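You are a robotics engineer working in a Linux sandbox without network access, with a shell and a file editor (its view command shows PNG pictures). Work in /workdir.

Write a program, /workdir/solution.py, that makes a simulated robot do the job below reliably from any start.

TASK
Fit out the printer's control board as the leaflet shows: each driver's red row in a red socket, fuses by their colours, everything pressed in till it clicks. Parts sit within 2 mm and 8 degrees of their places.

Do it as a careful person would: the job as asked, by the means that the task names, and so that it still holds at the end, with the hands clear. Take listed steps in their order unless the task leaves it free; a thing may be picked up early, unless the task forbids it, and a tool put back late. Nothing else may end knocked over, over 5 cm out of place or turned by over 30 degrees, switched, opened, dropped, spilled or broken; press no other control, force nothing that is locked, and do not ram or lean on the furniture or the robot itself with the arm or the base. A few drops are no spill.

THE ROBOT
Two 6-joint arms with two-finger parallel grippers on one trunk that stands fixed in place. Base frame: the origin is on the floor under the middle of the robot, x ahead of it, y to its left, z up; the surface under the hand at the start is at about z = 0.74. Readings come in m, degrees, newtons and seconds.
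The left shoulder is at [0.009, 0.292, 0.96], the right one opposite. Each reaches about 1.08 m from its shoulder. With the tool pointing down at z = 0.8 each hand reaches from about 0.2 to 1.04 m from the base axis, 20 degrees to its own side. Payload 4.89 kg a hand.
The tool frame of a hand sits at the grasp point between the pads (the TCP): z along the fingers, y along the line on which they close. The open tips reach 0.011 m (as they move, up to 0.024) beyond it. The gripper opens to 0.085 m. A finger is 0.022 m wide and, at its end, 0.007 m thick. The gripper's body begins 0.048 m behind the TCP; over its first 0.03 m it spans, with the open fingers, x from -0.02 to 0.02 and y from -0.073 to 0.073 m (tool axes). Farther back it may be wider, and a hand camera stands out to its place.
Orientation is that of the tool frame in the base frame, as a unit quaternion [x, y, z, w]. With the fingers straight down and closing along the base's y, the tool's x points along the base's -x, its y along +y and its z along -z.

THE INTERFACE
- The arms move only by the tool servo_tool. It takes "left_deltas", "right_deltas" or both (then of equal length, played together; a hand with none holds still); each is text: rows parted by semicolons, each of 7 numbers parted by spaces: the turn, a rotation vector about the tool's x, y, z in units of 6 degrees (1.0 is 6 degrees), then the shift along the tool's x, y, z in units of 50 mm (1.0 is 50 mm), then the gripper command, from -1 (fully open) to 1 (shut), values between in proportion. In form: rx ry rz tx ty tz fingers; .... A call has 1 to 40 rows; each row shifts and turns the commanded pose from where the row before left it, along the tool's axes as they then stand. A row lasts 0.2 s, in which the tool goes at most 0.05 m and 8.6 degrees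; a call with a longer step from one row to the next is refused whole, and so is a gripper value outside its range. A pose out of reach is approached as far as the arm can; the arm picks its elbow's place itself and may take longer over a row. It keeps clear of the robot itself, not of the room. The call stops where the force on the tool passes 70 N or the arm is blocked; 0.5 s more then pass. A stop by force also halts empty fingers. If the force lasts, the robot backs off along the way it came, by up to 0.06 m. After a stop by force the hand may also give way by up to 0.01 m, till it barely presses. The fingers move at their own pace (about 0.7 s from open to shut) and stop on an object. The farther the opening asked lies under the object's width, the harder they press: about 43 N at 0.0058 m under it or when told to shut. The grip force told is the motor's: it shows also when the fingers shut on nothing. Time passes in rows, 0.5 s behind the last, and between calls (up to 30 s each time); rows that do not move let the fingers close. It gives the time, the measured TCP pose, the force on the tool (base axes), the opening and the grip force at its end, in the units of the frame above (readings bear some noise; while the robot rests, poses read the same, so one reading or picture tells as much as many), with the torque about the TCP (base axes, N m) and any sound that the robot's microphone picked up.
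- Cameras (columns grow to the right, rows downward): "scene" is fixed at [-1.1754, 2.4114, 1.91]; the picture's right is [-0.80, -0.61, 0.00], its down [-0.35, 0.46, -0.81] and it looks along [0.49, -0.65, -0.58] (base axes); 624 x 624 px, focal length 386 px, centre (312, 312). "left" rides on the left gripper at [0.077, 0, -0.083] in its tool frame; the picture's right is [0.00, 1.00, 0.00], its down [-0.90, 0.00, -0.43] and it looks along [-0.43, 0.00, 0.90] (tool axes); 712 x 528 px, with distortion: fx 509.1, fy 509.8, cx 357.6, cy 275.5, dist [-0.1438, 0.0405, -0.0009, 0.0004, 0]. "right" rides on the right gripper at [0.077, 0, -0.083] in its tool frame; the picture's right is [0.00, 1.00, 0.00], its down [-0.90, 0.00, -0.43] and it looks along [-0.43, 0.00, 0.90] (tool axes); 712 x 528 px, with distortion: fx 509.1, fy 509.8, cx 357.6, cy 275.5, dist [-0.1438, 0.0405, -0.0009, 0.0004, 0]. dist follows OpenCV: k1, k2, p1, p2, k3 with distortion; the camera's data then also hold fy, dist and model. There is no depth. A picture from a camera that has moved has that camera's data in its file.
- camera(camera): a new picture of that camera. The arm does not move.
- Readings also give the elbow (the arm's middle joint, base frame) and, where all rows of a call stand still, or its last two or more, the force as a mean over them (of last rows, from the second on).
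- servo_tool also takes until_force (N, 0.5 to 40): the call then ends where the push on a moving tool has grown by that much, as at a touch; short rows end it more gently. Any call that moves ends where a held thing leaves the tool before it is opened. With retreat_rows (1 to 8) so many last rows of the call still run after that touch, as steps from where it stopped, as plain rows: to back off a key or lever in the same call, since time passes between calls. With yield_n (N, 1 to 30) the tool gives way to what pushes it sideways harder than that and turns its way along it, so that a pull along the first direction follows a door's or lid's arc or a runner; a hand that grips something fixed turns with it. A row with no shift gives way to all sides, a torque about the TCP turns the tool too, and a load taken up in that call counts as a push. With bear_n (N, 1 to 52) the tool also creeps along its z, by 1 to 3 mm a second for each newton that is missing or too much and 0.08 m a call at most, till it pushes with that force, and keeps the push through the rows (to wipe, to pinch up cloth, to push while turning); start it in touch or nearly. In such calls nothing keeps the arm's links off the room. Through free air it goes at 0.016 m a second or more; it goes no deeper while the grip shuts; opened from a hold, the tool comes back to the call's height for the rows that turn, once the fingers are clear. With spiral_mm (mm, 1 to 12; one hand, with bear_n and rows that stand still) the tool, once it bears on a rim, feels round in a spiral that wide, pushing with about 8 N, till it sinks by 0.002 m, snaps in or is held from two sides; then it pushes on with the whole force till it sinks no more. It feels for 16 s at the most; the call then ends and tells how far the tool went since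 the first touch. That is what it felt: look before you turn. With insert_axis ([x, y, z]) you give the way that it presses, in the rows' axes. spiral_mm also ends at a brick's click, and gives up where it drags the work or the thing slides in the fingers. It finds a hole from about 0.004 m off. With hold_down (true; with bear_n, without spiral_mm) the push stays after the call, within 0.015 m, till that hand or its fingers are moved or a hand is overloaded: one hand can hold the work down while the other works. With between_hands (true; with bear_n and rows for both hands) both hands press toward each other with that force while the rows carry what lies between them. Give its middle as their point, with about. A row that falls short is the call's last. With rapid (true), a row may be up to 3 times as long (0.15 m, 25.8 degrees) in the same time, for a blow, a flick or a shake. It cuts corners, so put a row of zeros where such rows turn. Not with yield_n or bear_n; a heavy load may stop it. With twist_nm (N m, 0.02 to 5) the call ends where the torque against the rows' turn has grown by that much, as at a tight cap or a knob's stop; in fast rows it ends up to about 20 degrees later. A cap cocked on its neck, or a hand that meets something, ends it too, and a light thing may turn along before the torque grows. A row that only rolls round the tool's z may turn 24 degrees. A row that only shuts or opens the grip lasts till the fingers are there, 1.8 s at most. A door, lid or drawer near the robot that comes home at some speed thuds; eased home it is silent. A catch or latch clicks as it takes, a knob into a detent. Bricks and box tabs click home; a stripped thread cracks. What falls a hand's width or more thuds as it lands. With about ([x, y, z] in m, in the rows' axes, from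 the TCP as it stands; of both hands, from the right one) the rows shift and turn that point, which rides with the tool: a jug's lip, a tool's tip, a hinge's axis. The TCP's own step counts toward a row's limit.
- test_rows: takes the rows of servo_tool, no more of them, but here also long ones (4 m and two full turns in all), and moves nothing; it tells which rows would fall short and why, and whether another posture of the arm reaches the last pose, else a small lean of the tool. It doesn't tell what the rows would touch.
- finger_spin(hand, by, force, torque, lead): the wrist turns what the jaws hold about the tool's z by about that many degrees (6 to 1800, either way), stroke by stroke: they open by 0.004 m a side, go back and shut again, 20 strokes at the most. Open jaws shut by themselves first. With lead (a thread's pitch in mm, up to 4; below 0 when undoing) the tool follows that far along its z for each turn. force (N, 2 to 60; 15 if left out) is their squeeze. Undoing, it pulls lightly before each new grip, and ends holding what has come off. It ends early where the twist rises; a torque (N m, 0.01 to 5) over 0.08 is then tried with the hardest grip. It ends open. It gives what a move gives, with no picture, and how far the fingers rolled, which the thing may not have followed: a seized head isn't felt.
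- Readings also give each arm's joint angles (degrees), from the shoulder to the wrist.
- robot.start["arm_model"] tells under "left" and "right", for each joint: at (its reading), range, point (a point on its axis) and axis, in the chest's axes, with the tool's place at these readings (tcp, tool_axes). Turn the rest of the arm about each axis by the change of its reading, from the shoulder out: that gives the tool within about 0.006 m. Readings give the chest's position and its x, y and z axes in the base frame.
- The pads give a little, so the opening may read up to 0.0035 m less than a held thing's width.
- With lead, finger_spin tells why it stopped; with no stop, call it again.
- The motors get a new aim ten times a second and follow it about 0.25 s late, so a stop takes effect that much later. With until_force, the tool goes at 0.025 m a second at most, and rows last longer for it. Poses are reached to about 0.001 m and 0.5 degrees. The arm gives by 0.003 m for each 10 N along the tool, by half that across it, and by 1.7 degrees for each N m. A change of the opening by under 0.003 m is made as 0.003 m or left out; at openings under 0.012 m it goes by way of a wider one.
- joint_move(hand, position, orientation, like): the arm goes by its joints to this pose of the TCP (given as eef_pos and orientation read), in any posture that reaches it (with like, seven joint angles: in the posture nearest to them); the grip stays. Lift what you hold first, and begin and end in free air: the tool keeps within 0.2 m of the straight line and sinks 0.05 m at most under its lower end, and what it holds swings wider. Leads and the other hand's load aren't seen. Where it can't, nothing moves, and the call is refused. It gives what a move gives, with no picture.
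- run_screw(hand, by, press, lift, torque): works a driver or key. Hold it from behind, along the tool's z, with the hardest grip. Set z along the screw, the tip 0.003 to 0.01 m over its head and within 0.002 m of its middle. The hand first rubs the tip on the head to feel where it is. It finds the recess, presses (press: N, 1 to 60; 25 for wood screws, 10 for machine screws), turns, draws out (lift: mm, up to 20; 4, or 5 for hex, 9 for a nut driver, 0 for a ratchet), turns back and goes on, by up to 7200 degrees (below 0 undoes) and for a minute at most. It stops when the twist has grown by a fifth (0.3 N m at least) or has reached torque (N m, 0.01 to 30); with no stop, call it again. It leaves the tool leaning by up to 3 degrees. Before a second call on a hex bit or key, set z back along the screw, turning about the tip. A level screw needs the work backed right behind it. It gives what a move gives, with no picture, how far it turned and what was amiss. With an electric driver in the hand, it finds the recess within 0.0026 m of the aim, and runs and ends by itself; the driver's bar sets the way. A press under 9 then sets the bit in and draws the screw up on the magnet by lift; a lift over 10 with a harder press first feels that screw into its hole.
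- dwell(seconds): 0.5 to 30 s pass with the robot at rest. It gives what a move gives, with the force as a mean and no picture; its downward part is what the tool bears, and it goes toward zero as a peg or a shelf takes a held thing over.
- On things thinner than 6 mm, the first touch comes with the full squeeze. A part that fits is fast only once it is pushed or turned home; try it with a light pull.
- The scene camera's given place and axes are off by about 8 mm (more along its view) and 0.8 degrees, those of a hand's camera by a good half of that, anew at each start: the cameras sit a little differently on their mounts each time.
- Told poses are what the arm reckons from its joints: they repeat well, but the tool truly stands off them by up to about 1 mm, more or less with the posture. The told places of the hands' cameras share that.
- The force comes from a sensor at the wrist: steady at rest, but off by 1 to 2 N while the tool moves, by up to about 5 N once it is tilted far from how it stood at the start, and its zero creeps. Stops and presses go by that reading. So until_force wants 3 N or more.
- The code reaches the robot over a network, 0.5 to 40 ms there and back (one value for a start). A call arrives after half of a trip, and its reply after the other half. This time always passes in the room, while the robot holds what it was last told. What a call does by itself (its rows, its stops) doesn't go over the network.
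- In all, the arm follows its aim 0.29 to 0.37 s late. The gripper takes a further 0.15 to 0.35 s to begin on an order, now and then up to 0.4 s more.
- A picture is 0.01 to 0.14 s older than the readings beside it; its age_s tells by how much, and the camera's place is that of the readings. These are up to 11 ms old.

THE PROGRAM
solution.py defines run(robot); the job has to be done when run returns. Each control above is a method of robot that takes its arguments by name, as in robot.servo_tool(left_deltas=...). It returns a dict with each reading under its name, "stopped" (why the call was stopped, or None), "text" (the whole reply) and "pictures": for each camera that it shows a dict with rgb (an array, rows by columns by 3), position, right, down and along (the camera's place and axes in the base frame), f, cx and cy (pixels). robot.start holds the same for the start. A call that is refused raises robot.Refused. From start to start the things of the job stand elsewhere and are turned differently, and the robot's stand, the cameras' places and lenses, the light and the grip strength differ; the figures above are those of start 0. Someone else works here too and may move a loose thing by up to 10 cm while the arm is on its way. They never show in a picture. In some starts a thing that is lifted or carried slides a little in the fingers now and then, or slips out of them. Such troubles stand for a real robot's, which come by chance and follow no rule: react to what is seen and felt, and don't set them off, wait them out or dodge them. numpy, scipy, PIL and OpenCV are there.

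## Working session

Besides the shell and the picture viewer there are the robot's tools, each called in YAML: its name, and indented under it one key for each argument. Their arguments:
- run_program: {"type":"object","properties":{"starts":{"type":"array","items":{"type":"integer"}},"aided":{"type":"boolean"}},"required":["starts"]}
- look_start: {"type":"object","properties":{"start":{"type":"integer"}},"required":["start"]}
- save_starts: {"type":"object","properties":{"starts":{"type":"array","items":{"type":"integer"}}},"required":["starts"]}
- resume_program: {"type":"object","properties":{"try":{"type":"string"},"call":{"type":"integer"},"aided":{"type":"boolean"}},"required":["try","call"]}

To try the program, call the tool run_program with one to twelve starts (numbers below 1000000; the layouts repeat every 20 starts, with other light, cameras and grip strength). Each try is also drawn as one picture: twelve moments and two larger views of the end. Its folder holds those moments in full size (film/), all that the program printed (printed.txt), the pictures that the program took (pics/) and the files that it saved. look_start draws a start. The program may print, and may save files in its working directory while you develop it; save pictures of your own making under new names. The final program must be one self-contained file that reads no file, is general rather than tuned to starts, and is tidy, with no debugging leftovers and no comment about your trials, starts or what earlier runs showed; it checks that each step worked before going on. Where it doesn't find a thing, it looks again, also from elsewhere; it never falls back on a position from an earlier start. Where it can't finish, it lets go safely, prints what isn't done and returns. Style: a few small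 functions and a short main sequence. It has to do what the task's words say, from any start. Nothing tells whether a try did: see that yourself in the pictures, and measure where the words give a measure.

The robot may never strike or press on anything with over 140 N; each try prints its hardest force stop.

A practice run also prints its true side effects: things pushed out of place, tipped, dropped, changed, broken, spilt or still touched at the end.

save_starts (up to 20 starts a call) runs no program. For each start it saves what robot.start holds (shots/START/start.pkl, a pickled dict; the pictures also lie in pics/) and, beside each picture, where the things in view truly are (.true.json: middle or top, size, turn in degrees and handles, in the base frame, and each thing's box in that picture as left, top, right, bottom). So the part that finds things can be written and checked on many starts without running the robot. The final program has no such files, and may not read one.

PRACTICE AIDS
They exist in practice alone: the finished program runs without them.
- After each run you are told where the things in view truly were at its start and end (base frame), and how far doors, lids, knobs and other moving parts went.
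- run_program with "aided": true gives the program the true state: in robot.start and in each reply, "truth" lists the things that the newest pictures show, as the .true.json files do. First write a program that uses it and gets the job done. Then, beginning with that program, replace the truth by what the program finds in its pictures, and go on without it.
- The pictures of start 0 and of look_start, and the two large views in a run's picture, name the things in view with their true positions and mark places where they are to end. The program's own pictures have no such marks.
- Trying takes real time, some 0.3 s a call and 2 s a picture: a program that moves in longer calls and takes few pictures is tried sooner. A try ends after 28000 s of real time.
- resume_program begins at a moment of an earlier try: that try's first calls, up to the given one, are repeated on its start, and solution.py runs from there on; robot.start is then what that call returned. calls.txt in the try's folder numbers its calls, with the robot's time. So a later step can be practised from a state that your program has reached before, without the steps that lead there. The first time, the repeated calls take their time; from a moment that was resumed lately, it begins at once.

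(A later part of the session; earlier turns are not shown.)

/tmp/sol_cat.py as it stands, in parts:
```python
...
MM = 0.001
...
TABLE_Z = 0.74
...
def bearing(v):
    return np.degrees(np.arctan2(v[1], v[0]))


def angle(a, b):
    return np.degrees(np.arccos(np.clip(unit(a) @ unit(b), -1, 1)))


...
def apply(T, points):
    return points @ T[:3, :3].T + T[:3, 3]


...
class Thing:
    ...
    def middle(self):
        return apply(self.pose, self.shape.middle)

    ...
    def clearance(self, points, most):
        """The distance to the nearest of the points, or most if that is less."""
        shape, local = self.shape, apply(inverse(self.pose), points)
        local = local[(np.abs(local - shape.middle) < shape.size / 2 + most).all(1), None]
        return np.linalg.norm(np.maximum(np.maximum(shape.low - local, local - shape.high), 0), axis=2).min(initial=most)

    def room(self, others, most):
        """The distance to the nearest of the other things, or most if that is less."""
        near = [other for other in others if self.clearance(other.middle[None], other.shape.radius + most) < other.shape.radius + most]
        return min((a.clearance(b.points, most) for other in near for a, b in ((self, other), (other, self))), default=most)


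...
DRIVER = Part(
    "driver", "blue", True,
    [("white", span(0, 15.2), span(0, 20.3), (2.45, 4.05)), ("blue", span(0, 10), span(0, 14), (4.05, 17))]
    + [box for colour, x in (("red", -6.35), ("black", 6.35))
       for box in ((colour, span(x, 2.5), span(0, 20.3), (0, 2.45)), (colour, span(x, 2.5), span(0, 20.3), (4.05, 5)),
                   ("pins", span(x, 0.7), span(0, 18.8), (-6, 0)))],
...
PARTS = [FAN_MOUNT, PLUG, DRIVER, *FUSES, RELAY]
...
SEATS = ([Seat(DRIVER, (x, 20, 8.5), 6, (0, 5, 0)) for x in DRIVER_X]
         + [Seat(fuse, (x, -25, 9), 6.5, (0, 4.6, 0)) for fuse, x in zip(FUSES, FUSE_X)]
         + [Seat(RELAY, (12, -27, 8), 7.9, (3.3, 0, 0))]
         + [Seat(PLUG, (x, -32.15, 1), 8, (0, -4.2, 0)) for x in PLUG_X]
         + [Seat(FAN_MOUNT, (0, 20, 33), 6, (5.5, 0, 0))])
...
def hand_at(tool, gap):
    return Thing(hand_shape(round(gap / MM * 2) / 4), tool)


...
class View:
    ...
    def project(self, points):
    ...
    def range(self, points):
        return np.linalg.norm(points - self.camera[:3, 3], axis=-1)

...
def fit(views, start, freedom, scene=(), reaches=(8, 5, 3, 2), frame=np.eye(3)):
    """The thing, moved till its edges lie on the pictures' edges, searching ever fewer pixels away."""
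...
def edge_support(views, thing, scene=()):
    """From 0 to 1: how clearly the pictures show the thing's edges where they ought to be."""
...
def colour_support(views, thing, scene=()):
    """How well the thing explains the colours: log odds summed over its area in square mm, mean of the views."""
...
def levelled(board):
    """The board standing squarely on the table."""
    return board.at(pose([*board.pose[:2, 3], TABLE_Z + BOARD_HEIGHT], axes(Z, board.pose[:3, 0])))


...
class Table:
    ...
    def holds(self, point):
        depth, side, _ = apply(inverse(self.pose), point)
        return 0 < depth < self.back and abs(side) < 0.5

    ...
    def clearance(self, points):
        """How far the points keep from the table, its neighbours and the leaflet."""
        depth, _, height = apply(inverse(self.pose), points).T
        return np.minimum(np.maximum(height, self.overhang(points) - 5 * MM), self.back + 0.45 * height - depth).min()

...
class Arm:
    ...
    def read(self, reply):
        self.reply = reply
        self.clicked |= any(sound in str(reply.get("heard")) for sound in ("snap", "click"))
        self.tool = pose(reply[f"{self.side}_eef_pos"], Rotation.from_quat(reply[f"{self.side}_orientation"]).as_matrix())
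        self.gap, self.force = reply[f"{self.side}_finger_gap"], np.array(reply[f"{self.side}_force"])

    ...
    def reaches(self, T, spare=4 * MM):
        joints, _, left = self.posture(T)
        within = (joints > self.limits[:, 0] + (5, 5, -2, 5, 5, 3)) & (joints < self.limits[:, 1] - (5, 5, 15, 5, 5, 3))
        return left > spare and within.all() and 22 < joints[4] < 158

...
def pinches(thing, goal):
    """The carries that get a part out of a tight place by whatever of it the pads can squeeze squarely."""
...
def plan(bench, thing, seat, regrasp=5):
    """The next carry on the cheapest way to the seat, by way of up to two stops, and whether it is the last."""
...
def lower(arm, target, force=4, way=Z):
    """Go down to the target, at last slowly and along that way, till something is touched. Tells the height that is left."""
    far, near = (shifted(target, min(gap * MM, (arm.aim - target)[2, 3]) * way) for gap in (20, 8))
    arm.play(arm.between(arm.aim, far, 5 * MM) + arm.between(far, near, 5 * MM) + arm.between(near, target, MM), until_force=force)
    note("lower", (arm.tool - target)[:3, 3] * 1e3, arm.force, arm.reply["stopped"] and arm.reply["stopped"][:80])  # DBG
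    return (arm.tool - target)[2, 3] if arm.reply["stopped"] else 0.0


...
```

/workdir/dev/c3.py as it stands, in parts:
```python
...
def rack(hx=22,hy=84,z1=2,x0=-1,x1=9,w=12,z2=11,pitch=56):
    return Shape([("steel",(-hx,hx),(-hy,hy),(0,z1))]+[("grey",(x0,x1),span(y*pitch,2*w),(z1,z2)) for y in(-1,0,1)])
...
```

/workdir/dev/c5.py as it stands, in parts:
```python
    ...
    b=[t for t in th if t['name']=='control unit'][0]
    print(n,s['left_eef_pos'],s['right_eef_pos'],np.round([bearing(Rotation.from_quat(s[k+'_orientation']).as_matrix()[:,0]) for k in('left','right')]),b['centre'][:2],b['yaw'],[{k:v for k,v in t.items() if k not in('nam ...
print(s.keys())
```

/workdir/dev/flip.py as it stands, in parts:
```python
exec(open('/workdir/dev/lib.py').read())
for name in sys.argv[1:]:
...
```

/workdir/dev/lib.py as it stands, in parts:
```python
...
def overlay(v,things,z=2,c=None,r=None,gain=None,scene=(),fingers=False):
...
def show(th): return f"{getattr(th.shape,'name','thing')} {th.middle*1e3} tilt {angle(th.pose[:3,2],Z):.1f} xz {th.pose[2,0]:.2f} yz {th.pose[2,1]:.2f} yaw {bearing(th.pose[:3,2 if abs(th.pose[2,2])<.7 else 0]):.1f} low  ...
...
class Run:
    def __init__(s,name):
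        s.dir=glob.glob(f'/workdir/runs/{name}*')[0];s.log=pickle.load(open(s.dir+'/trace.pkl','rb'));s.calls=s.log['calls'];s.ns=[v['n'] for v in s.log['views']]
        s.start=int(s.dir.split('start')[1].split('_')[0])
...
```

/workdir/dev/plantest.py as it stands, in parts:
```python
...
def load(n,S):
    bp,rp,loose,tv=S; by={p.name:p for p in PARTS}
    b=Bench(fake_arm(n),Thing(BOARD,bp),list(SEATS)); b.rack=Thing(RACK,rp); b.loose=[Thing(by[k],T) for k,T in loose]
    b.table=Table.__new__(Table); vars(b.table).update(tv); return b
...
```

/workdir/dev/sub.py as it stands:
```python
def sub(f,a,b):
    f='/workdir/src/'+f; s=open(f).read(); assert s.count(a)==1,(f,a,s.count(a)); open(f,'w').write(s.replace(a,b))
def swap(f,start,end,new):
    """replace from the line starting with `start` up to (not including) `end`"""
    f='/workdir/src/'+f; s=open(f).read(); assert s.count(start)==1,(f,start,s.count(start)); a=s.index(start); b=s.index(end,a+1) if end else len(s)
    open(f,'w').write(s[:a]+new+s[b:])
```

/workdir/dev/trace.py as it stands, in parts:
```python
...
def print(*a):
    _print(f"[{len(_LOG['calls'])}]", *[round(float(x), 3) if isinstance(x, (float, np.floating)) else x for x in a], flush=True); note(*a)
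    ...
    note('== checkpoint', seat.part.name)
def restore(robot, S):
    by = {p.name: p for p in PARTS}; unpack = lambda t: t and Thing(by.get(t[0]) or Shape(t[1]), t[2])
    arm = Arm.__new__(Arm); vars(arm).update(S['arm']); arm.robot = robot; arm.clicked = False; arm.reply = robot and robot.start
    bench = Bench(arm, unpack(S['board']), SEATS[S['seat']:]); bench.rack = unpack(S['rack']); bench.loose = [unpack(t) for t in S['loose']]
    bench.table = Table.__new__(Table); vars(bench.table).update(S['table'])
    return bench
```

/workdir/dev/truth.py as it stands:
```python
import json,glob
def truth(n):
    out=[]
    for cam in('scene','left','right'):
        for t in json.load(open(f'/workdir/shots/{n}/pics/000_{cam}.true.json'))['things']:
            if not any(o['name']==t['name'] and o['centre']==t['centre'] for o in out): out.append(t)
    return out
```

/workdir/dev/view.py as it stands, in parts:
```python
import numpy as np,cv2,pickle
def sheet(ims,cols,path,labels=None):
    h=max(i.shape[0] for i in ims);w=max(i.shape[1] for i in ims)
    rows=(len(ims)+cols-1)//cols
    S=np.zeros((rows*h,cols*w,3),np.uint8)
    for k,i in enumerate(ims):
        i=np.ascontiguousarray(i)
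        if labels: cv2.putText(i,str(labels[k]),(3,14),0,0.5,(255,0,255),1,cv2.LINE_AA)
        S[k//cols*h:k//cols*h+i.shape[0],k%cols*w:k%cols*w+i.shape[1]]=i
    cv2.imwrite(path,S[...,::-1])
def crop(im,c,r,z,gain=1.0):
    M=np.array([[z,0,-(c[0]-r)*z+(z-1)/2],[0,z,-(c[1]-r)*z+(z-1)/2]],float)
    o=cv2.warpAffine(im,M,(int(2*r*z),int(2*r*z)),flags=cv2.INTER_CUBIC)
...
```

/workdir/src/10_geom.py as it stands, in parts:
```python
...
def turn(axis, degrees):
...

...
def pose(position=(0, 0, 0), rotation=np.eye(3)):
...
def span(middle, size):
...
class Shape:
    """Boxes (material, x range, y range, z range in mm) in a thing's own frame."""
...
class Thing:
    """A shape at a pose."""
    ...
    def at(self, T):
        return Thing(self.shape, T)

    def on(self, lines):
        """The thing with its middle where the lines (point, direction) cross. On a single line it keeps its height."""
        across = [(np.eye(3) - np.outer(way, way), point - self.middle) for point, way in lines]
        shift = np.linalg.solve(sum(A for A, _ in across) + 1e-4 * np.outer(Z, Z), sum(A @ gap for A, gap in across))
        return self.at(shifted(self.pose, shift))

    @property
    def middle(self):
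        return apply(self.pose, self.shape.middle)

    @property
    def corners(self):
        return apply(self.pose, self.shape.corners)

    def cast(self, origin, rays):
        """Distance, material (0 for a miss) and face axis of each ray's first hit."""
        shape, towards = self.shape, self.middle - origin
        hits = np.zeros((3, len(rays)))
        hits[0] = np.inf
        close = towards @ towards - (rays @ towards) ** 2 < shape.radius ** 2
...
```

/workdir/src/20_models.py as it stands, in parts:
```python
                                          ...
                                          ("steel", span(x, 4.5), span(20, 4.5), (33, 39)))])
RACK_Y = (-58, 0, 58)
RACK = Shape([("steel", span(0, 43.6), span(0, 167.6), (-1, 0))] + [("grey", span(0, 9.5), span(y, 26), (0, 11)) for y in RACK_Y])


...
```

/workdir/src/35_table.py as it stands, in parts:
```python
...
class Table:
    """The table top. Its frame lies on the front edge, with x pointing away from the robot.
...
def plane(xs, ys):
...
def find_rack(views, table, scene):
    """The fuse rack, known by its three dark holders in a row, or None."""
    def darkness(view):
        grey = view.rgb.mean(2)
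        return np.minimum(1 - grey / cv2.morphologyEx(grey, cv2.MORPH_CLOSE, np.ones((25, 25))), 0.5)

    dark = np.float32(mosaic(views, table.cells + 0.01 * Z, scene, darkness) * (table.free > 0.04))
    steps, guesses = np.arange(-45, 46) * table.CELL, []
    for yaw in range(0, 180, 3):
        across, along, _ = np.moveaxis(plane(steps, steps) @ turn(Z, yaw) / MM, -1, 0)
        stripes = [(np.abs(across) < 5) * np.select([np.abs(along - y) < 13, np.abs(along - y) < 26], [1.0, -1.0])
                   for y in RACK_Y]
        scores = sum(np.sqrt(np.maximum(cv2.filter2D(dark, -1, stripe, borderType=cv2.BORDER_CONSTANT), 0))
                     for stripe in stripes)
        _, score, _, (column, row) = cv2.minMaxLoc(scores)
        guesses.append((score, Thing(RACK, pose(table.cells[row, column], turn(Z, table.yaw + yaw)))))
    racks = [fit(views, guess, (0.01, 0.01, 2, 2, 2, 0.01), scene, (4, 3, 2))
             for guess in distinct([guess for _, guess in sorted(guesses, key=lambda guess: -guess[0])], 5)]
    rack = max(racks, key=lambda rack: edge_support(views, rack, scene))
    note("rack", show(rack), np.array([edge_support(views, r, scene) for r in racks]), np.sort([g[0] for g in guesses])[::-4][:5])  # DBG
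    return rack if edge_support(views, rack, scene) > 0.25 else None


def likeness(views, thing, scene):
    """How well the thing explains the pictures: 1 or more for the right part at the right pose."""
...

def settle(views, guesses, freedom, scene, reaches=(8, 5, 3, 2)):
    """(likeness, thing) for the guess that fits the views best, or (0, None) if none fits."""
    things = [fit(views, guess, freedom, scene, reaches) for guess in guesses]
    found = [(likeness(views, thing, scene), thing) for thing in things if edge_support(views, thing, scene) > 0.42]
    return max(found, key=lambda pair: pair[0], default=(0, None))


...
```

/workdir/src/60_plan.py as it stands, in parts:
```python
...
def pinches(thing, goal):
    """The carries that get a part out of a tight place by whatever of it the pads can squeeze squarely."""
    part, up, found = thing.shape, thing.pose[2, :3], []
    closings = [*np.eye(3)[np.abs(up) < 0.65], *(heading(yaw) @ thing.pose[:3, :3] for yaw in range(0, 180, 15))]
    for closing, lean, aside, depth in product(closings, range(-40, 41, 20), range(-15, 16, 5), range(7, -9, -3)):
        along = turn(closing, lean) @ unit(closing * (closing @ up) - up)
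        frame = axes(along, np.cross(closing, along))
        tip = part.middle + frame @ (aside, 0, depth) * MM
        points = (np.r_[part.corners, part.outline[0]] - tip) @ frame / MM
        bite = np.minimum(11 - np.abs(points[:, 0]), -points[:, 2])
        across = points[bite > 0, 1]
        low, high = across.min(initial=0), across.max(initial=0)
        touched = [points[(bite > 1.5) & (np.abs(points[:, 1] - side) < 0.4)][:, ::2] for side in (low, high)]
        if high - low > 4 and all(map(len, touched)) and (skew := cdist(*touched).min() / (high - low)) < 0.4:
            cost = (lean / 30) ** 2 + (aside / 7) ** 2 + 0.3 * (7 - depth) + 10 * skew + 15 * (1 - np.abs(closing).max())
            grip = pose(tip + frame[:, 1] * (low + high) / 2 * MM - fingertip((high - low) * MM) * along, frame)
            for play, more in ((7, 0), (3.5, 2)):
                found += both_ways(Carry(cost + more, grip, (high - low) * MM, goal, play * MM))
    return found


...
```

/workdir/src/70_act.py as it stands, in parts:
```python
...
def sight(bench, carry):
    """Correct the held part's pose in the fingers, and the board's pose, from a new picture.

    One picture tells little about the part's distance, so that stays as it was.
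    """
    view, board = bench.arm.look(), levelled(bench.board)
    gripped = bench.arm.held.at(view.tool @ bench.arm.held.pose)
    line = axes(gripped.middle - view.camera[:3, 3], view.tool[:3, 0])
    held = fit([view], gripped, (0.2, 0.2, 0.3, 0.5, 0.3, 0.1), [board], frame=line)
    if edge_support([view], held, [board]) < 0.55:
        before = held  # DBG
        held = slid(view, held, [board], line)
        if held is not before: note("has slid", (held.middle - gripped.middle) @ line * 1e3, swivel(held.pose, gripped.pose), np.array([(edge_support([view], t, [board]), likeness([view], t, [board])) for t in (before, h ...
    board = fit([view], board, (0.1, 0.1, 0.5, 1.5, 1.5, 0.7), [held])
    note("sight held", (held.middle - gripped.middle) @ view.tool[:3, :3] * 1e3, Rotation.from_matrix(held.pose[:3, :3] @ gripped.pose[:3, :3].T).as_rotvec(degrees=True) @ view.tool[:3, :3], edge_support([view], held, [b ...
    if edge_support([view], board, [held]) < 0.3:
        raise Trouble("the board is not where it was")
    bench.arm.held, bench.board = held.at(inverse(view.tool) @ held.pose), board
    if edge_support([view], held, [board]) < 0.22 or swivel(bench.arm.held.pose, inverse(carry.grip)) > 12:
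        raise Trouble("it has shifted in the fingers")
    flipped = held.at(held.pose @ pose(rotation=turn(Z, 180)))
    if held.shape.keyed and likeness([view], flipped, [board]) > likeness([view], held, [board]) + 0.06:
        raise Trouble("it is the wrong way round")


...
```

```bash
cd /workdir; cat > /tmp/e.py <<'E'
exec(open('/workdir/dev/sub.py').read())
sub('20_models.py','''RACK_Y = (-58, 0, 58)
RACK = Shape([("steel", span(0, 43.6), span(0, 167.6), (-1, 0))] + [("grey", span(0, 9.5), span(y, 26), (0, 11)) for y in RACK_Y])
''','''
# The fuse rack as it looks, and as an obstacle: the fingers may come down on its thin plate as on the table.
RACK_Y = (-58, 0, 58)
RACK, FLAT_RACK = (Shape([("steel", span(0, 43.5), span(0, 167.6), (-1, plate))]
                         + [("grey", span(0, 12), span(y, 26), (0, 11)) for y in RACK_Y]) for plate in (2.5, 0))
''')
sub('35_table.py','''    return rack if edge_support(views, rack, scene) > 0.25 else None''','''    return Thing(FLAT_RACK, rack.pose) if edge_support(views, rack, scene) > 0.25 else None''')
sub('35_table.py','''def settle(views''','''def reversal(views, thing, scene):
    """How much better a keyed part fits the other way round. The two look so alike that each view may shift them a little."""
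    def score(guess):
        return np.mean([likeness([view], fit([view], guess, (0.01, 0.01, 0.5, 0.7, 0.7, 0.01), scene, (3, 2)), scene)
                        for view in views])

    return score(thing.reversed) - score(thing) if thing.shape.keyed else 0


def settle(views''')
sub('35_table.py','''    return max(found, key=lambda pair: pair[0], default=(0, None))''','''    score, best = max(found, key=lambda pair: pair[0], default=(0, None))
    return score, best.reversed if best and reversal(views, best, scene) > 0 else best''')
sub('10_geom.py','''    @property
    def corners(self):''','''    @property
    def reversed(self):
        return self.at(self.pose @ pose(rotation=turn(Z, 180)))

    @property
    def corners(self):''')
sub('70_act.py','''    flipped = held.at(held.pose @ pose(rotation=turn(Z, 180)))
    if held.shape.keyed and likeness([view], flipped, [board]) > likeness([view], held, [board]) + 0.06:
''','''    if reversal([view], held, [board]) > 0.11:
''')
E
python3 /tmp/e.py; cat dev/plantest.py; cat > dev/fliptest.py <<'E'
exec(open('/workdir/dev/lib.py').read())
import os
for d in sorted(sum([glob.glob('/workdir/runs/'+p) for p in sys.argv[1:]],[])):
    R=Run(os.path.basename(d)); out={'plug':[],'driver':[]}; hand={'plug':[],'driver':[]}
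    for n,tag,things,more in R.log['notes']:
        if tag=='inspect' and things and things[0][0] in out:
            t=R.things('inspect',n)[0]
            k=R.ns.index(n); views=[R.view(m) for m in R.ns[k-1:k+1]]
            out[things[0][0]].append(reversal(views,t,()))
        if tag=='sight' and things[0][0] in out:
            v=R.view(n); held,b,gr=R.things('sight',n)
            hand[things[0][0]].append(reversal([v],held,[b]))
    f=lambda x:' '.join(f'{a:.2f}' for a in sorted(x)[::-1][:3])
    print(os.path.basename(d),'table plug',f(out['plug']),'drv',f(out['driver']),'| hand plug',f(hand['plug']),'drv',f(hand['driver']),flush=True)
E
python3 dev/fliptest.py '031*' '029*' > /tmp/f1.txt & python3 dev/fliptest.py '028*' '026*' > /tmp/f2.txt; wait; cat /tmp/f1.txt /tmp/f2.txt
```

```text
exec(open('dev/lib.py').read()); exec(open('dev/fake.py').read())
def load(n,S):
    bp,rp,loose,tv=S; by={p.name:p for p in PARTS}
    b=Bench(fake_arm(n),Thing(BOARD,bp),list(SEATS)); b.rack=Thing(RACK,rp); b.loose=[Thing(by[k],T) for k,T in loose]
    b.table=Table.__new__(Table); vars(b.table).update(tv); return b
inspect=lambda b,t:t
def simulate(b,verbose=True):
    res=[]
    for seat in SEATS:
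        th=next_thing(b,seat.part); line=f"{seat.part.name:11} {th.middle[:2].round(2)}"; t=time.time(); cost=None
        for k in range(5):
            try: carry,last=plan(b,th,seat)
            except Trouble as e: line+=f" FAIL {e}"; b.loose.remove(th); res.append(None); break
            A,B=th.pose@carry.grip,carry.goal.pose@carry.grip; cost=cost or carry.cost
            line+=f" | c{carry.cost:.1f} w{carry.width*1e3:.0f} {angle(A[:3,2],-Z):.0f}>{angle(B[:3,2],-Z):.0f}"
            b.loose.remove(th)
            if last: b.board=with_part(b.board,carry.goal); res.append(k+1); break
            th=carry.goal; b.loose.append(th); line+=" @%.0f,%.0f"%tuple(apply(inverse(b.table.pose),th.middle)[:2]*1e3)
        else: res.append(None)
        if verbose or not res[-1] or cost>16: print('  ',line,f"{time.time()-t:.1f}s")
    return res
if __name__=='__main__':
    ALL=pickle.load(open('dev/scenes.pkl','rb'))
    for n in map(int,sys.argv[1:]): t=time.time(); print(n,simulate(load(n,ALL[n]),False),round(time.time()-t)); sys.stdout.flush()
029_start24 table plug -0.18 -0.18 -0.21 drv -0.03 -0.05 -0.05 | hand plug -0.20 -0.25 -0.25 drv -0.04 -0.05 -0.06
029_start26 table plug  drv -0.07 -0.07 -0.07 | hand plug  drv -0.05 -0.07 -0.07
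029_start28 table plug -0.18 -0.22 -0.31 drv -0.06 -0.07 -0.08 | hand plug -0.30 -0.36 -0.36 drv -0.06 -0.07 -0.09
029_start32 table plug -0.14 -0.16 -0.36 drv -0.03 -0.05 -0.05 | hand plug -0.05 -0.12 -0.18 drv -0.06 -0.07 -0.08
029_start33 table plug -0.21 -0.22 -0.29 drv -0.07 -0.07 -0.08 | hand plug -0.34 -0.34 -0.37 drv -0.07 -0.08 -0.08
029_start35 table plug -0.17 -0.22 -0.32 drv -0.05 -0.05 -0.06 | hand plug -0.09 -0.15 -0.17 drv -0.03 -0.03 -0.04
031_start10 table plug -0.21 -0.23 -0.33 drv -0.07 -0.08 -0.09 | hand plug 0.03 -0.02 -0.05 drv -0.09 -0.10 -0.10
031_start17 table plug 0.22 -0.14 -0.33 drv -0.07 -0.08 -0.09 | hand plug -0.02 -0.05 -0.15 drv -0.02 -0.03 -0.04
031_start18 table plug -0.15 -0.23 -0.28 drv -0.06 -0.06 -0.07 | hand plug -0.04 -0.23 -0.31 drv -0.07 -0.07 -0.08
031_start19 table plug -0.21 -0.25 -0.34 drv -0.06 -0.06 -0.06 | hand plug 0.02 -0.23 -0.25 drv -0.06 -0.07 -0.08
031_start26 table plug -0.23 -0.24 -0.28 drv -0.06 -0.07 -0.07 | hand plug -0.28 -0.32 -0.32 drv -0.06 -0.06 -0.07
031_start3 table plug -0.18 -0.18 -0.33 drv -0.06 -0.06 -0.07 | hand plug -0.36 -0.40 -0.40 drv -0.06 -0.07 -0.08
026_start0 table plug -0.12 -0.22 -0.33 drv -0.06 -0.07 -0.07 | hand plug -0.28 -0.36 -0.36 drv -0.06 -0.07 -0.08
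026_start11 table plug -0.14 -0.19 -0.20 drv -0.04 -0.05 -0.07 | hand plug 0.04 -0.02 -0.09 drv -0.07 -0.09 -0.10
026_start7 table plug -0.21 -0.25 -0.33 drv -0.06 -0.07 -0.08 | hand plug -0.16 -0.21 -0.28 drv -0.09 -0.10 -0.10
026_start9 table plug -0.12 -0.19 -0.23 drv -0.05 -0.06 -0.07 | hand plug -0.04 -0.06 -0.08 drv -0.08 -0.10 -0.11
028_start16 table plug -0.21 -0.21 -0.35 drv -0.06 -0.06 -0.07 | hand plug -0.04 -0.08 -0.29 drv -0.06 -0.06 -0.06
028_start2 table plug -0.17 -0.22 -0.28 drv -0.02 -0.02 -0.04 | hand plug -0.26 -0.27 -0.28 drv -0.07 -0.08 -0.12
028_start21 table plug -0.21 -0.22 -0.35 drv -0.05 -0.06 -0.07 | hand plug -0.06 -0.12 -0.24 drv -0.06 -0.07 -0.07
028_start25 table plug -0.17 -0.22 -0.28 drv -0.02 -0.02 -0.04 | hand plug -0.26 -0.27 -0.28 drv -0.07 -0.08 -0.12
028_start32 table plug -0.13 -0.17 -0.34 drv -0.03 -0.06 -0.06 | hand plug -0.01 -0.07 -0.27 drv -0.05 -0.05 -0.06
028_start34 table plug -0.21 -0.22 -0.32 drv -0.08 -0.08 -0.08 | hand plug -0.15 -0.40 -0.43 drv -0.03 -0.05 -0.06
```

```bash
cd /workdir; cat > /tmp/a.py <<'E'
exec(open('/workdir/dev/lib.py').read())
import os
def rev(views,thing,scene,F,reach):
    sc=lambda g:np.mean([likeness([v],fit([v],g,F,scene,reach),scene) for v in views])
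    return sc(thing.reversed)-sc(thing)
for d in sorted(sum([glob.glob('/workdir/runs/'+p) for p in sys.argv[1:]],[])):
    R=Run(os.path.basename(d)); st=[];ly=[]; hand=[]; last=-99
    for n,tag,things,more in R.log['notes']:
        if tag=='inspect' and things and things[0][0]=='driver':
            t=R.things('inspect',n)[0]
            k=R.ns.index(n); views=[R.view(m) for m in R.ns[k-1:k+1]]
            (st if angle(t.pose[:3,2],Z)<10 else ly).append((likeness(views,t.reversed,())-likeness(views,t,()),0.15*(colour_support(views,t.reversed)-colour_support(views,t))/DRIVER.area))
        if tag=='sight' and things[0][0]=='plug':
            v=R.view(n); held,b,gr=R.things('sight',n)
            hand.append((rev([v],held,[b],(0.01,0.01,0.5,0.7,0.7,0.01),(5,3,2)),rev([v],held,[b],(0.01,0.01,0.5,0.7,0.7,0.01),(8,5,3,2))))
    print(os.path.basename(d),'standing',np.max(st,0),'lying',np.max(ly,0),'hand',np.max(hand or [[0,0]],0),flush=True)
E
python3 /tmp/a.py '031*' '029*' > /tmp/f1.txt & python3 /tmp/a.py '028*' '026*' > /tmp/f2.txt; wait; cat /tmp/f1.txt /tmp/f2.txt
```

```text
029_start24 standing [-0.054 -0.05 ] lying [-0.028 -0.027] hand [-0.103 -0.097]
029_start26 standing [-0.077 -0.072] lying [-0.061 -0.038] hand [0 0]
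029_start28 standing [-0.066 -0.061] lying [-0.053 -0.026] hand [-0.066 -0.041]
029_start32 standing [-0.073 -0.064] lying [-0.031 -0.024] hand [-0.022 -0.012]
029_start33 standing [-0.102 -0.09 ] lying [-0.05  -0.041] hand [-0.063 -0.07 ]
029_start35 standing [-0.08  -0.067] lying [-0.051 -0.018] hand [0.058 0.052]
031_start10 standing [-0.089 -0.081] lying [-0.057 -0.046] hand [0.048 0.045]
031_start17 standing [-0.081 -0.077] lying [-0.071 -0.043] hand [0.179 0.18 ]
031_start18 standing [-0.069 -0.069] lying [-0.044 -0.037] hand [0.042 0.039]
031_start19 standing [-0.064 -0.052] lying [-0.042 -0.029] hand [0.11  0.101]
031_start26 standing [-0.085 -0.07 ] lying [-0.067 -0.037] hand [-0.147 -0.149]
031_start3 standing [-0.067 -0.051] lying [-0.05  -0.022] hand [-0.076 -0.071]
026_start0 standing [-0.038 -0.061] lying [-0.053 -0.034] hand [-0.098 -0.108]
026_start11 standing [-0.088 -0.075] lying [-0.044 -0.014] hand [0.044 0.052]
026_start7 standing [-0.084 -0.078] lying [-0.056 -0.037] hand [-0.087 -0.086]
026_start9 standing [-0.08  -0.064] lying [-0.038 -0.03 ] hand [-0.008 -0.019]
028_start16 standing [-0.086 -0.077] lying [-0.044 -0.049] hand [-0.032 -0.027]
028_start2 standing [-0.03  -0.043] lying [-0.062 -0.022] hand [-0.018 -0.021]
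028_start21 standing [-0.048 -0.044] lying [-0.048 -0.035] hand [0.003 0.002]
028_start25 standing [-0.03  -0.043] lying [-0.062 -0.022] hand [-0.018 -0.021]
028_start32 standing [-0.069 -0.059] lying [-0.03  -0.028] hand [0.048 0.052]
028_start34 standing [-0.088 -0.067] lying [-0.073 -0.044] hand [-0.155 -0.15 ]
```

```bash
cd /workdir; cat > /tmp/e.py <<'E'
exec(open('/workdir/dev/sub.py').read())
sub('70_act.py','''    if reversal([view], held, [board]) > 0.11:
''','''    if held.shape.keyed and likeness([view], held.reversed, [board]) > likeness([view], held, [board]) + 0.02:
''')
sub('35_table.py','''reversal(views, best, scene) > 0 else''','''reversal(views, best, scene) > 0.03 else''')
E
python3 /tmp/e.py; cat dev/fake.py; cat > /tmp/a.py <<'E'
exec(open('/workdir/dev/lib.py').read())
tr=open('/workdir/dev/trace.py').read(); exec(tr[tr.index('def restore'):])
R=Run('031_start26'); S=R.log['states'][440]
b=restore(None,S); b.table.cells=apply(b.table.pose, plane(np.arange(0, b.table.back, Table.CELL), np.arange(-0.5, 0.5, Table.CELL)))
th=R.things('inspect',448)[0]; b.loose=[t for t in b.loose if t.shape is not th.shape]+[th]
for dy in (-1.5,-0.7,0,0.7,1.5):
    b.rack=Thing(FLAT_RACK,pose((0.802,-0.3196+dy*MM,0.74),turn(Z,90))); t=time.time()
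    try:
        c,last=plan(b,th,SEATS[5]); T=th.pose@c.grip; h=hand_at(T,c.opening)
        print(dy,round(c.cost,1),round(c.width*1e3,1),c.play,'tilt',angle(T[:3,2],-Z).round(),'closing',bearing(T[:3,1]).round(),'room',h.room([b.rack],0.01),h.room([b.board],0.02),h.corners[:,2].min(),round(time.time()-t,1))
    except Trouble as e: print(dy,e,time.time()-t)
E
python3 /tmp/a.py
```

```text
class FakeRobot:
    def __init__(s,n): s.start=pickle.load(open(f'/workdir/shots/{n%20}/start.pkl','rb'))
def fake_arm(n,side=None):
    arm=Arm(FakeRobot(n),side or ('left' if n%20 in(5,14) else 'right'))
    def play(poses,**k):
        arm.aim=arm.tool=poses[-1]; arm.rows+=len(poses); arm.path+=poses; return True
    arm.play=play; arm.rows=0; arm.path=[]
    class V: pass
    def look():
        v=V(); v.tool=arm.tool; v.camera=arm.tool@arm.lens; return v
    arm.look=look
    return arm
def true_board(n):
    b=[t for t in truth(n) if t['name']=='control unit'][0]
    return Thing(BOARD,pose([*b['centre'][:2],TABLE_Z+BOARD_HEIGHT],turn(Z,b['yaw'])))
-1.5 42.2 22.6 0.0035 tilt 0.0 closing 30.0 room 0.0009163543636577284 0.005452157822859817 0.7417265067527713 4.0
-0.7 there is no way to take hold of it 4.06203293800354
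0 there is no way to take hold of it 3.895965099334717
0.7 there is no way to take hold of it 3.9486076831817627
1.5 there is no way to take hold of it 3.9682905673980713
```

```bash
cd /workdir; cat > /tmp/a.py <<'E'
exec(open('/workdir/dev/lib.py').read())
tr=open('/workdir/dev/trace.py').read(); exec(tr[tr.index('def restore'):])
R=Run('031_start26'); S=R.log['states'][440]
b=restore(None,S); b.table.cells=apply(b.table.pose, plane(np.arange(0, b.table.back, Table.CELL), np.arange(-0.5, 0.5, Table.CELL)))
th=R.things('inspect',448)[0]; b.loose=[t for t in b.loose if t.shape is not th.shape]+[th]
b.rack=Thing(FLAT_RACK,pose((0.802,-0.3196,0.74),turn(Z,90)))
rows=[]
for c in pinches(th,th):
    T=th.pose@c.grip; h=hand_at(T,c.opening)
    if h.corners[:,2].min()<0.7407 or c.play<0.005: continue
    rows.append((round(bearing(T[:3,1])),round(angle(T[:3,2],-Z)),round(c.cost,1),round(c.width*1e3,1),round(h.room([b.rack],0.01)*1e3,1),round(h.room([b.board],0.02)*1e3,1),round(h.room([th],0.02)*1e3,1),b.arm.reaches(T),round(h.corners[:,2].min()*1e3-740,1)))
rows.sort(key=lambda r:-min(r[4],r[5]))
print(len(rows),sorted(set(r[0] for r in rows)))
for r in rows[:14]: print(*r)
for r in [r for r in rows if r[4]>0.7][:14]: print('  ',*r)
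E
python3 /tmp/a.py
```

```text
94 [-150, -135, -122, -120, -105, -90, -32, -30, 30, 45, 58, 60, 75, 90, 148, 150]
-32 40 6.0 12.6 2.0 5.4 0.2 True 0.7
148 40 6.0 12.6 2.0 5.4 0.2 True 0.7
58 40 5.9 19.0 1.6 5.1 3.5 False 2.8
-122 40 5.9 19.0 1.6 5.1 3.5 False 2.8
60 40 5.9 19.1 1.6 5.2 3.5 False 2.8
-120 40 5.9 19.1 1.6 5.2 3.5 False 2.8
150 40 6.3 12.8 1.5 5.6 0.3 True 1.3
-30 40 6.3 12.8 1.5 5.6 0.3 True 1.3
58 40 5.6 18.6 1.4 1.3 3.4 False 1.4
-122 40 5.6 18.6 1.4 1.3 3.4 False 1.4
60 40 5.7 18.8 1.4 1.2 3.6 False 1.4
-120 40 5.7 18.8 1.4 1.2 3.6 False 1.4
58 40 7.3 19.0 1.1 0.0 3.5 True 2.3
-122 40 7.3 19.0 1.1 0.0 3.5 True 2.3
   -32 40 6.0 12.6 2.0 5.4 0.2 True 0.7
   148 40 6.0 12.6 2.0 5.4 0.2 True 0.7
   58 40 5.9 19.0 1.6 5.1 3.5 False 2.8
   -122 40 5.9 19.0 1.6 5.1 3.5 False 2.8
   60 40 5.9 19.1 1.6 5.2 3.5 False 2.8
   -120 40 5.9 19.1 1.6 5.2 3.5 False 2.8
   150 40 6.3 12.8 1.5 5.6 0.3 True 1.3
   -30 40 6.3 12.8 1.5 5.6 0.3 True 1.3
   58 40 5.6 18.6 1.4 1.3 3.4 False 1.4
   -122 40 5.6 18.6 1.4 1.3 3.4 False 1.4
   60 40 5.7 18.8 1.4 1.2 3.6 False 1.4
   -120 40 5.7 18.8 1.4 1.2 3.6 False 1.4
   58 40 7.3 19.0 1.1 0.0 3.5 True 2.3
   -122 40 7.3 19.0 1.1 0.0 3.5 True 2.3
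```

```bash
cd /workdir; cat > /tmp/e.py <<'E'
exec(open('/workdir/dev/sub.py').read())
sub('60_plan.py','''        if high - low > 4 and all(map(len, touched)) and (skew := cdist(*touched).min() / (high - low)) < 0.4:
''','''        if high - low > 4 and all(map(len, touched)):
            skew = cdist(*touched).min() / (high - low)
''')
sub('60_plan.py','''by whatever of it the pads can squeeze squarely."""''','''by whatever of it the pads can squeeze, the more squarely the better."""''')
E
python3 /tmp/e.py; cat > /tmp/a.py <<'E'
exec(open('/workdir/dev/lib.py').read())
tr=open('/workdir/dev/trace.py').read(); exec(tr[tr.index('def restore'):])
R=Run('031_start26'); S=R.log['states'][440]
b=restore(None,S); b.table.cells=apply(b.table.pose, plane(np.arange(0, b.table.back, Table.CELL), np.arange(-0.5, 0.5, Table.CELL)))
th=R.things('inspect',448)[0]; b.loose=[t for t in b.loose if t.shape is not th.shape]+[th]
for dy in (-1.5,-0.7,0,0.7,1.5):
    b.rack=Thing(FLAT_RACK,pose((0.802,-0.3196+dy*MM,0.74),turn(Z,90))); t=time.time()
    try:
        c,last=plan(b,th,SEATS[5]); T=th.pose@c.grip; h=hand_at(T,c.opening)
        print(dy,round(c.cost,1),round(c.width*1e3,1),c.play,'tilt',angle(T[:3,2],-Z).round(),'closing',bearing(T[:3,1]).round(),'room',h.room([b.rack],0.01),h.room([b.board],0.02),h.corners[:,2].min(),round(time.time()-t,1))
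    except Trouble as e: print(dy,e,time.time()-t)
E
python3 /tmp/a.py
```

```text
-1.5 42.2 22.6 0.0035 tilt 0.0 closing 30.0 room 0.0009163543636577284 0.005452157822859817 0.7417265067527713 3.5
-0.7 there is no way to take hold of it 3.7272956371307373
0 there is no way to take hold of it 3.994760036468506
0.7 there is no way to take hold of it 4.037544012069702
1.5 there is no way to take hold of it 4.147987604141235
```

```bash
cd /workdir; sed -i 's/(bite > 1.5) & /(bite > 1) \& /' src/60_plan.py; python3 /tmp/a.py
```

```text
-1.5 35.5 25.1 0.007 tilt 0.0 closing -0.0 room 0.0027463595577959265 0.00855760274724138 0.742076752900532 3.0
-0.7 35.5 25.1 0.007 tilt 0.0 closing -0.0 room 0.0023037191682453 0.00855760274724138 0.742076752900532 3.2
0 35.5 25.1 0.007 tilt 0.0 closing -0.0 room 0.0020978975888742073 0.00855760274724138 0.742076752900532 3.0
0.7 35.5 25.1 0.007 tilt 0.0 closing -0.0 room 0.0020767529005319973 0.00855760274724138 0.742076752900532 2.8
1.5 35.5 25.1 0.007 tilt 0.0 closing -0.0 room 0.0020767529005319973 0.00855760274724138 0.742076752900532 3.0
```

```bash
cd /workdir; cat dev/mk.sh; cat > dev/tighttest.py <<'E'
# random parts resting close to the unit or the rack: is there a plan?
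exec(open('dev/plantest.py').read().split("if __name__")[0])
ALL=pickle.load(open('dev/scenes.pkl','rb')); rng=np.random.default_rng(int(sys.argv[1])); bad=0; N=0
for n in map(int,sys.argv[2:]):
    for seat in (SEATS[0],SEATS[5],SEATS[5],SEATS[8],SEATS[9]):
        b=load(n,ALL[n]); b.rack=Thing(FLAT_RACK,b.rack.pose)
        b.table.cells=apply(b.table.pose, plane(np.arange(0, b.table.back, Table.CELL), np.arange(-0.5, 0.5, Table.CELL)))
        part=seat.part; b.loose=[t for t in b.loose if PARTS.index(t.shape) in (0,) or [s.part for s in SEATS].index(t.shape)>SEATS.index(seat)]
        while True:
            rest=part.rests[rng.integers(len(part.rests))]
            c=(b.board if rng.random()<0.7 else b.rack).middle
            th=Thing(part,pose([*(c[:2]+rng.uniform(-0.14,0.14,2)),TABLE_Z],turn(Z,rng.uniform(0,360)))@rest)
            holders=Thing(Shape(RACK.boxes[1:]),b.rack.pose)
            r=th.room([b.board,holders],0.02)
            if 0.0005<r<0.012 and th.room(b.loose,0.01)>0.001 and b.board.clearance(th.middle[None],1)>0.002 and b.table.holds(th.middle): break
        b.loose.append(th); N+=1
        try: c,last=plan(b,th,seat); print(n,part.name,f'gap {r*1e3:.0f} cost {c.cost:.0f}',end='; ')
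        except Trouble as e: bad+=1; print('\nFAIL',n,show(th),f'gap {r*1e3:.0f} board {th.room([b.board],0.05)*1e3:.0f} rack {th.room([holders],0.05)*1e3:.0f} loose {th.room(b.loose[:-1],0.05)*1e3:.0f} reach {np.linalg.norm(th.middle-b.arm.base):.2f}',e)
print('\nbad',bad,'of',N)
E
python3 dev/tighttest.py 1 0 1 2 3 4 5 6 7 8 9 > /tmp/f1.txt & python3 dev/tighttest.py 2 10 11 12 13 14 15 16 17 18 19 > /tmp/f2.txt; wait; grep -h "FAIL\|^bad" /tmp/f1.txt /tmp/f2.txt; cat /tmp/f1.txt /tmp/f2.txt | grep -o "cost [0-9]*" | sort -k2 -n | uniq -c | awk '{printf "%s:%s ",$3,$1}'
```

```text
#!/bin/bash
# mk.sh [experiment.py] | mk.sh -r RUN CALL 'seat indices (python expr, optional)'
cd /workdir
if [ "$1" = "-r" ]; then
python3 - "$2" "$3" "${4:-None}" > /tmp/exp.py <<'P'
import sys,pickle,glob,base64,zlib
S=pickle.load(open(glob.glob(f'/workdir/runs/{sys.argv[1]}*')[0]+'/trace.pkl','rb'))['states'][int(sys.argv[2])]
print(f'''def run(robot):
    import base64, zlib
    S = pickle.loads(zlib.decompress(base64.b64decode({base64.b64encode(zlib.compress(pickle.dumps(S)))!r})))
    bench = restore(robot, S); bench.seats = [SEATS[k] for k in {sys.argv[3]} or range(S["seat"], 12)]
    fit_all(bench)''')
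P
set -- /tmp/exp.py
fi
cat src/[0-9]*.py $1 dev/trace.py > solution.py
python3 -c "import ast;ast.parse(open('solution.py').read())"
FAIL 0 red fuse [ 951.953 -145.543  742.505] tilt 88.0 xz -1.00 yz 0.00 yaw -29.8 low 0.0 gap 8 board 8 rack 50 loose 50 reach 0.96 there is no way to take hold of it
FAIL 1 red fuse [ 981.064 -166.035  742.505] tilt 88.0 xz -1.00 yz 0.00 yaw -139.8 low 0.0 gap 9 board 9 rack 50 loose 50 reach 0.98 there is no way to take hold of it
bad 2 of 50
FAIL 12 driver [ 977.391 -240.736  751.5  ] tilt 0.0 xz 0.00 yz 0.00 yaw -19.7 low 0.0 gap 5 board 5 rack 50 loose 39 reach 0.96 there is no way to take hold of it
FAIL 13 red fuse [ 782.509 -290.647  749.55 ] tilt 180.0 xz 0.00 yz 0.00 yaw 101.6 low 0.0 gap 1 board 1 rack 50 loose 50 reach 0.76 there is no way to take hold of it
bad 2 of 50
0:1 1:1 5:1 9:6 10:1 11:7 12:3 13:4 14:4 15:2 16:4 17:4 18:3 19:3 20:3 21:1 22:4 24:1 25:2 26:3 30:1 31:2 32:4 33:9 34:9 35:5 36:1 37:1 38:3 39:1 44:1 49:1 
```

```bash
cd /workdir; dev/mk.sh -r 031_start26 440 '[5]'; sed -i 's/^    fit_all(bench)$/    bench.rack = Thing(FLAT_RACK, shifted(bench.rack.pose, 1.5 * MM * Y)); fit_all(bench)/' solution.py; grep -c "FLAT_RACK, shifted" solution.py
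```

```text
1
```

resume_program:
  try: "031_start26"
  call: 440
  aided: true

```text
start 26: the program ran to its end; ended at 1742 s after 264 calls; force stops 1, the hardest at 70 N; side effects: none; picture: runs/032_start26/film.png
truly, at the start (base frame, m): control unit middle [0.832, -0.16, 0.786], turned -90.0 degrees; stepper driver middle [0.648, -0.14, 0.747], turned -143.0 degrees; stepper driver middle [0.805, 0.025, 0.747], turned -84.0 degrees; stepper driver middle [0.927, -0.045, 0.747], turned 88.0 degrees; stepper driver middle [0.712, -0.01, 0.747], turned 135.0 degrees; stepper driver middle [0.875, 0.028, 0.747], turned -85.0 degrees; red fuse middle [0.867, -0.287, 0.744], turned 133.0 degrees; blue fuse middle [0.787, -0.413, 0.742], turned -33.0 degrees; yellow fuse middle [0.784, -0.332, 0.745], turned 46.0 degrees; relay middle [0.953, -0.359, 0.748], turned -31.0 degrees; terminal plug middle [0.639, -0.288, 0.746], turned -64.0 degrees; terminal plug middle [0.651, -0.21, 0.746], turned 86.0 degrees; fan mount middle [0.716, -0.167, 0.747], turned 91.0 degrees; fuse rack middle [0.802, -0.32, 0.745], turned -90.0 degrees; red tape gun middle [0.816, 0.209, 0.769], turned 10.0 degrees
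truly, at the end (base frame, m): control unit middle [0.832, -0.16, 0.786], turned -90.0 degrees; stepper driver middle [0.852, -0.104, 0.807], turned -90.0 degrees; stepper driver middle [0.852, -0.16, 0.807], turned -90.0 degrees; stepper driver middle [0.852, -0.216, 0.807], turned -90.0 degrees; stepper driver middle [0.852, -0.132, 0.807], turned -90.0 degrees; stepper driver middle [0.852, -0.188, 0.807], turned -90.0 degrees; red fuse middle [0.807, -0.086, 0.805], turned -90.0 degrees; relay middle [0.953, -0.359, 0.748], turned -31.0 degrees; terminal plug middle [0.651, -0.21, 0.746], turned 86.0 degrees; fan mount middle [0.716, -0.167, 0.747], turned 91.0 degrees; red tape gun middle [0.816, 0.209, 0.769], turned 10.0 degrees; fuse rack middle [0.802, -0.32, 0.745], turned -90.0 degrees; shipping carton left bottom flap middle [0.7, 0.625, 0.748], turned to 0.0 degrees (shut 90.0, open 0.0); shipping carton front bottom flap middle [0.696, 0.595, 0.742], turned to 0.0 degrees (shut 90.0, open 0.0); control board leaflet middle [1.135, -0.136, 0.873], turned -98.0 degrees
truly, parts that move: shipping carton left bottom flap turns from 90 (shut) to 0 (open) degrees: 0 at the start, 0 to 0 on the way, 0 at the end; shipping carton front bottom flap turns from 90 (shut) to 0 (open) degrees: 0 at the start, 0 to 0 on the way, 0 at the end; shipping carton right bottom flap turns from 90 (shut) to 0 (open) degrees: -0 at the start, -0 to -0 on the way, -0 at the end; shipping carton right wall turns from 90 (shut) to 0 (open) degrees: 2 at the start, 2 to 2 on the way, 2 at the end; shipping carton back bottom flap turns from 90 (shut) to 0 (open) degrees: 0 at the start, 0 to 0 on the way, 0 at the end; shipping carton back wall turns from 90 (shut) to 0 (open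) degrees: 178 at the start, 178 to 178 on the way, 178 at the end; shipping carton right top flap turns from 90 (shut) to 0 (open) degrees: -0 at the start, -0 to -0 on the way, -0 at the end; shipping carton back top flap turns from 90 (shut) to 0 (open) degrees: 0 at the start, 0 to 0 on the way, 0 at the end
[20] red fuse: it is not in the fingers
[69] red fuse: it is not in the fingers
[117] red fuse: it is not in the fingers
[165] red fuse: it is not in the fingers
[264] cpu 176.135
```

```bash
cd /workdir; grep -v "steer\|hint\|\] part\|fingers \[\|board \[\|refit\|raw\|rack" runs/032_start26/notes.txt | cut -c1-200 | head -40; cat > /tmp/a.py <<'E'
exec(open('/workdir/dev/lib.py').read())
R=Run('032_start26')
for k,c in enumerate(R.calls):
    if c[2]['stopped'] and 'as much' not in c[2]['stopped']: print(k+1,c[0],c[2]['stopped'][:200],c[2]['right_force'],c[2]['right_finger_gap'])
ims=[]
for n,tag,things,more in R.log['notes']:
    if tag=='inspect' and things and len(ims)<6:
        t=R.things('inspect',n)[0]; k=R.ns.index(n); v=R.view(R.ns[k-1])
        m=[j for j in range(n,n+6) if 'until_force' in R.calls[j][1]][0]
        r=R.calls[m][2]; T=pose(r['right_eef_pos'],Rotation.from_quat(r['right_orientation']).as_matrix()); gap=r['right_finger_gap']
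        h=hand_at(T,gap); tips=Thing(Shape(h.shape.boxes[0:8:4]),T)
        c=np.round(v.project(t.middle)).astype(int); im=overlay(v,[t],3,c,90)
        for box in tips.corners.reshape(2,8,3):
            low=box[np.argsort(box[:,2])[:4]]
            cv2.polylines(im,[cv2.convexHull(np.int32((v.project(low)-(c-90))*3))],True,(0,255,0),1)
        print(m+1,gap,tips.corners[:,2].min(),[(x['centre'],x['tilt']) for x in R.calls[n-1][2]['truth'] if 'red fuse' in x['name']])
        ims.append(im)
ims+=[0*ims[0]]*8
cv2.imwrite('/workdir/v/a.png',np.vstack([np.hstack(ims[i:i+3]) for i in (0,3)])[...,::-1])
E
python3 /tmp/a.py
```

```text
[0] == checkpoint red fuse
[15] inspect 1.063 red fuse [ 867.67 -286.78  742.52] tilt 87.9 xz -1.00 yz -0.00 yaw -32.9 low 0.0 [-0.32  0.39 -0.07]
[15] plan 35.471 25.155 0.0 0.0 red fuse [663.8  -16.14 743.52] tilt 87.9 xz -1.00 yz -0.00 yaw -32.9 low 1.0
[18] lower [ 0.21 -0.22  4.12] [0.4 0.2 1.3] stopped in row 30 (right hand): the force on the tool changed by as much as was 
[20] closed 0.0 25.155 [-0.6 -0.4  6.1] [ 0.11 -0.22  3.02] 31.8
[20] red fuse: it is not in the fingers
[59] stray [ 858.05 -259.72  805.28] 0 None
[59] == checkpoint red fuse
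[65] inspect 1.144 red fuse [ 856.67 -287.09  742.52] tilt 88.0 xz -1.00 yz -0.00 yaw -0.4 low 0.0 [-0.2   0.28  0.  ]
[65] plan 22.384 19.1 2.006 2.0 red fuse [ 668.31 -136.18  742.5 ] tilt 88.0 xz -1.00 yz 0.00 yaw -179.8 low 0.0
[67] lower [-0.61  0.46  3.3 ] [ 0.  -0.3  2.2] stopped in row 29 (right hand): the force on the tool changed by as much as was 
[69] closed 0.0 19.1 [ 0.6 -0.1  0.8] [-0.39  0.46 -0.1 ] 30.8
[69] red fuse: it is not in the fingers
[106] stray [ 862.48 -260.68  804.97] 0 None
[106] stray [ 830.54 -259.3   804.97] 0 None
[106] == checkpoint red fuse
[112] inspect 1.166 red fuse [ 829.15 -285.72  742.52] tilt 88.0 xz -1.00 yz -0.00 yaw -9.2 low 0.0 [ 0.36 -0.83  0.1 ]
[112] plan 22.388 19.1 2.022 2.0 red fuse [ 668.05 -136.6   742.5 ] tilt 88.0 xz -1.00 yz 0.00 yaw -179.9 low 0.0
[115] lower [-0.7  -0.32  3.2 ] [-0.2  0.1  1.4] stopped in row 29 (right hand): the force on the tool changed by as much as was 
[117] closed 0.0 19.1 [-0.9  0.   6.4] [-0.58 -0.34  2.6 ] 29.0
[117] red fuse: it is not in the fingers
[155] stray [ 862.63 -260.81  805.43] 0 None
[155] stray [ 824.6  -259.23  805.43] 0 None
[155] == checkpoint red fuse
[161] inspect 1.21 red fuse [ 821.35 -284.85  742.51] tilt 87.9 xz -1.00 yz 0.00 yaw -9.0 low 0.0 [-0.39  0.29 -0.01]
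[161] plan 22.389 19.1 2.064 2.0 red fuse [ 663.93 -136.86  742.5 ] tilt 88.0 xz -1.00 yz 0.00 yaw -179.8 low 0.0
[163] lower [-0.49  0.43  3.  ] [ 0.3 -0.2  1.2] stopped in row 29 (right hand): the force on the tool changed by as much as was 
[165] closed 0.0 19.1 [0.3 0.4 2.5] [0.04 0.31 2.9 ] 31.5
[165] red fuse: it is not in the fingers
[202] stray [ 862.68 -260.84  805.23] 0 None
[202] stray [ 816.54 -258.52  805.23] 0 None
[202] == checkpoint red fuse
[208] inspect 1.192 red fuse [ 811.14 -283.8   742.52] tilt 88.0 xz -1.00 yz -0.00 yaw -10.2 low 0.0 [ 0.45 -0.48  0.12]
[208] plan 27.467 19.1 2.017 2.0 red fuse [ 668.13 -136.51  742.5 ] tilt 88.0 xz -1.00 yz 0.00 yaw -179.9 low 0.0
[211] lower [-0.1   0.34  1.4 ] [-0.2  0.8  2. ] None
[213] closed 18.8 19.1 [0.  0.5 3.1] [ 0.02  0.32 -1.9 ] 38.9
[216] lower [-0.04  0.73  3.11] [0.5 0.2 1.4] stopped in row 24 (right hand): the force on the tool changed by as much as was 
[219] == checkpoint red fuse
[225] inspect 1.236 red fuse [ 668.49 -135.98  742.52] tilt 87.9 xz -1.00 yz -0.00 yaw -179.9 low 0.0 [0.36 0.53 0.01]
[225] plan 5.112 19.0 78.851 9.0 red fuse [807.28 -85.4  805.17] tilt 0.1 xz -0.00 yz 0.00 yaw 90.0 low 55.6
118 servo_tool stopped in row 4 (right hand): the held thing left the tool; the commanded pose is now the measured one [-0.3, 0.3, 0.4] 0.0
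164 servo_tool stopped in row 1 (right hand): the force on the tool passed its limit at 70 N (the readings are from after the stop); the commanded pose is now the measured one [0.8, 0.3, 2.7] 0.0
18 0.032 0.742650360492964 [([0.867, -0.287, 0.744], 77)]
67 0.0264 0.7413856463768189 [([0.856, -0.287, 0.742], 88)]
115 0.026 0.7412422563643177 [([0.829, -0.286, 0.742], 88)]
163 0.0256 0.7410513320900018 [([0.821, -0.285, 0.742], 88)]
211 0.026 0.7394895787760662 [([0.811, -0.284, 0.742], 88)]
227 0.0264 0.7399546588696132 [([0.668, -0.136, 0.742], 88)]
```

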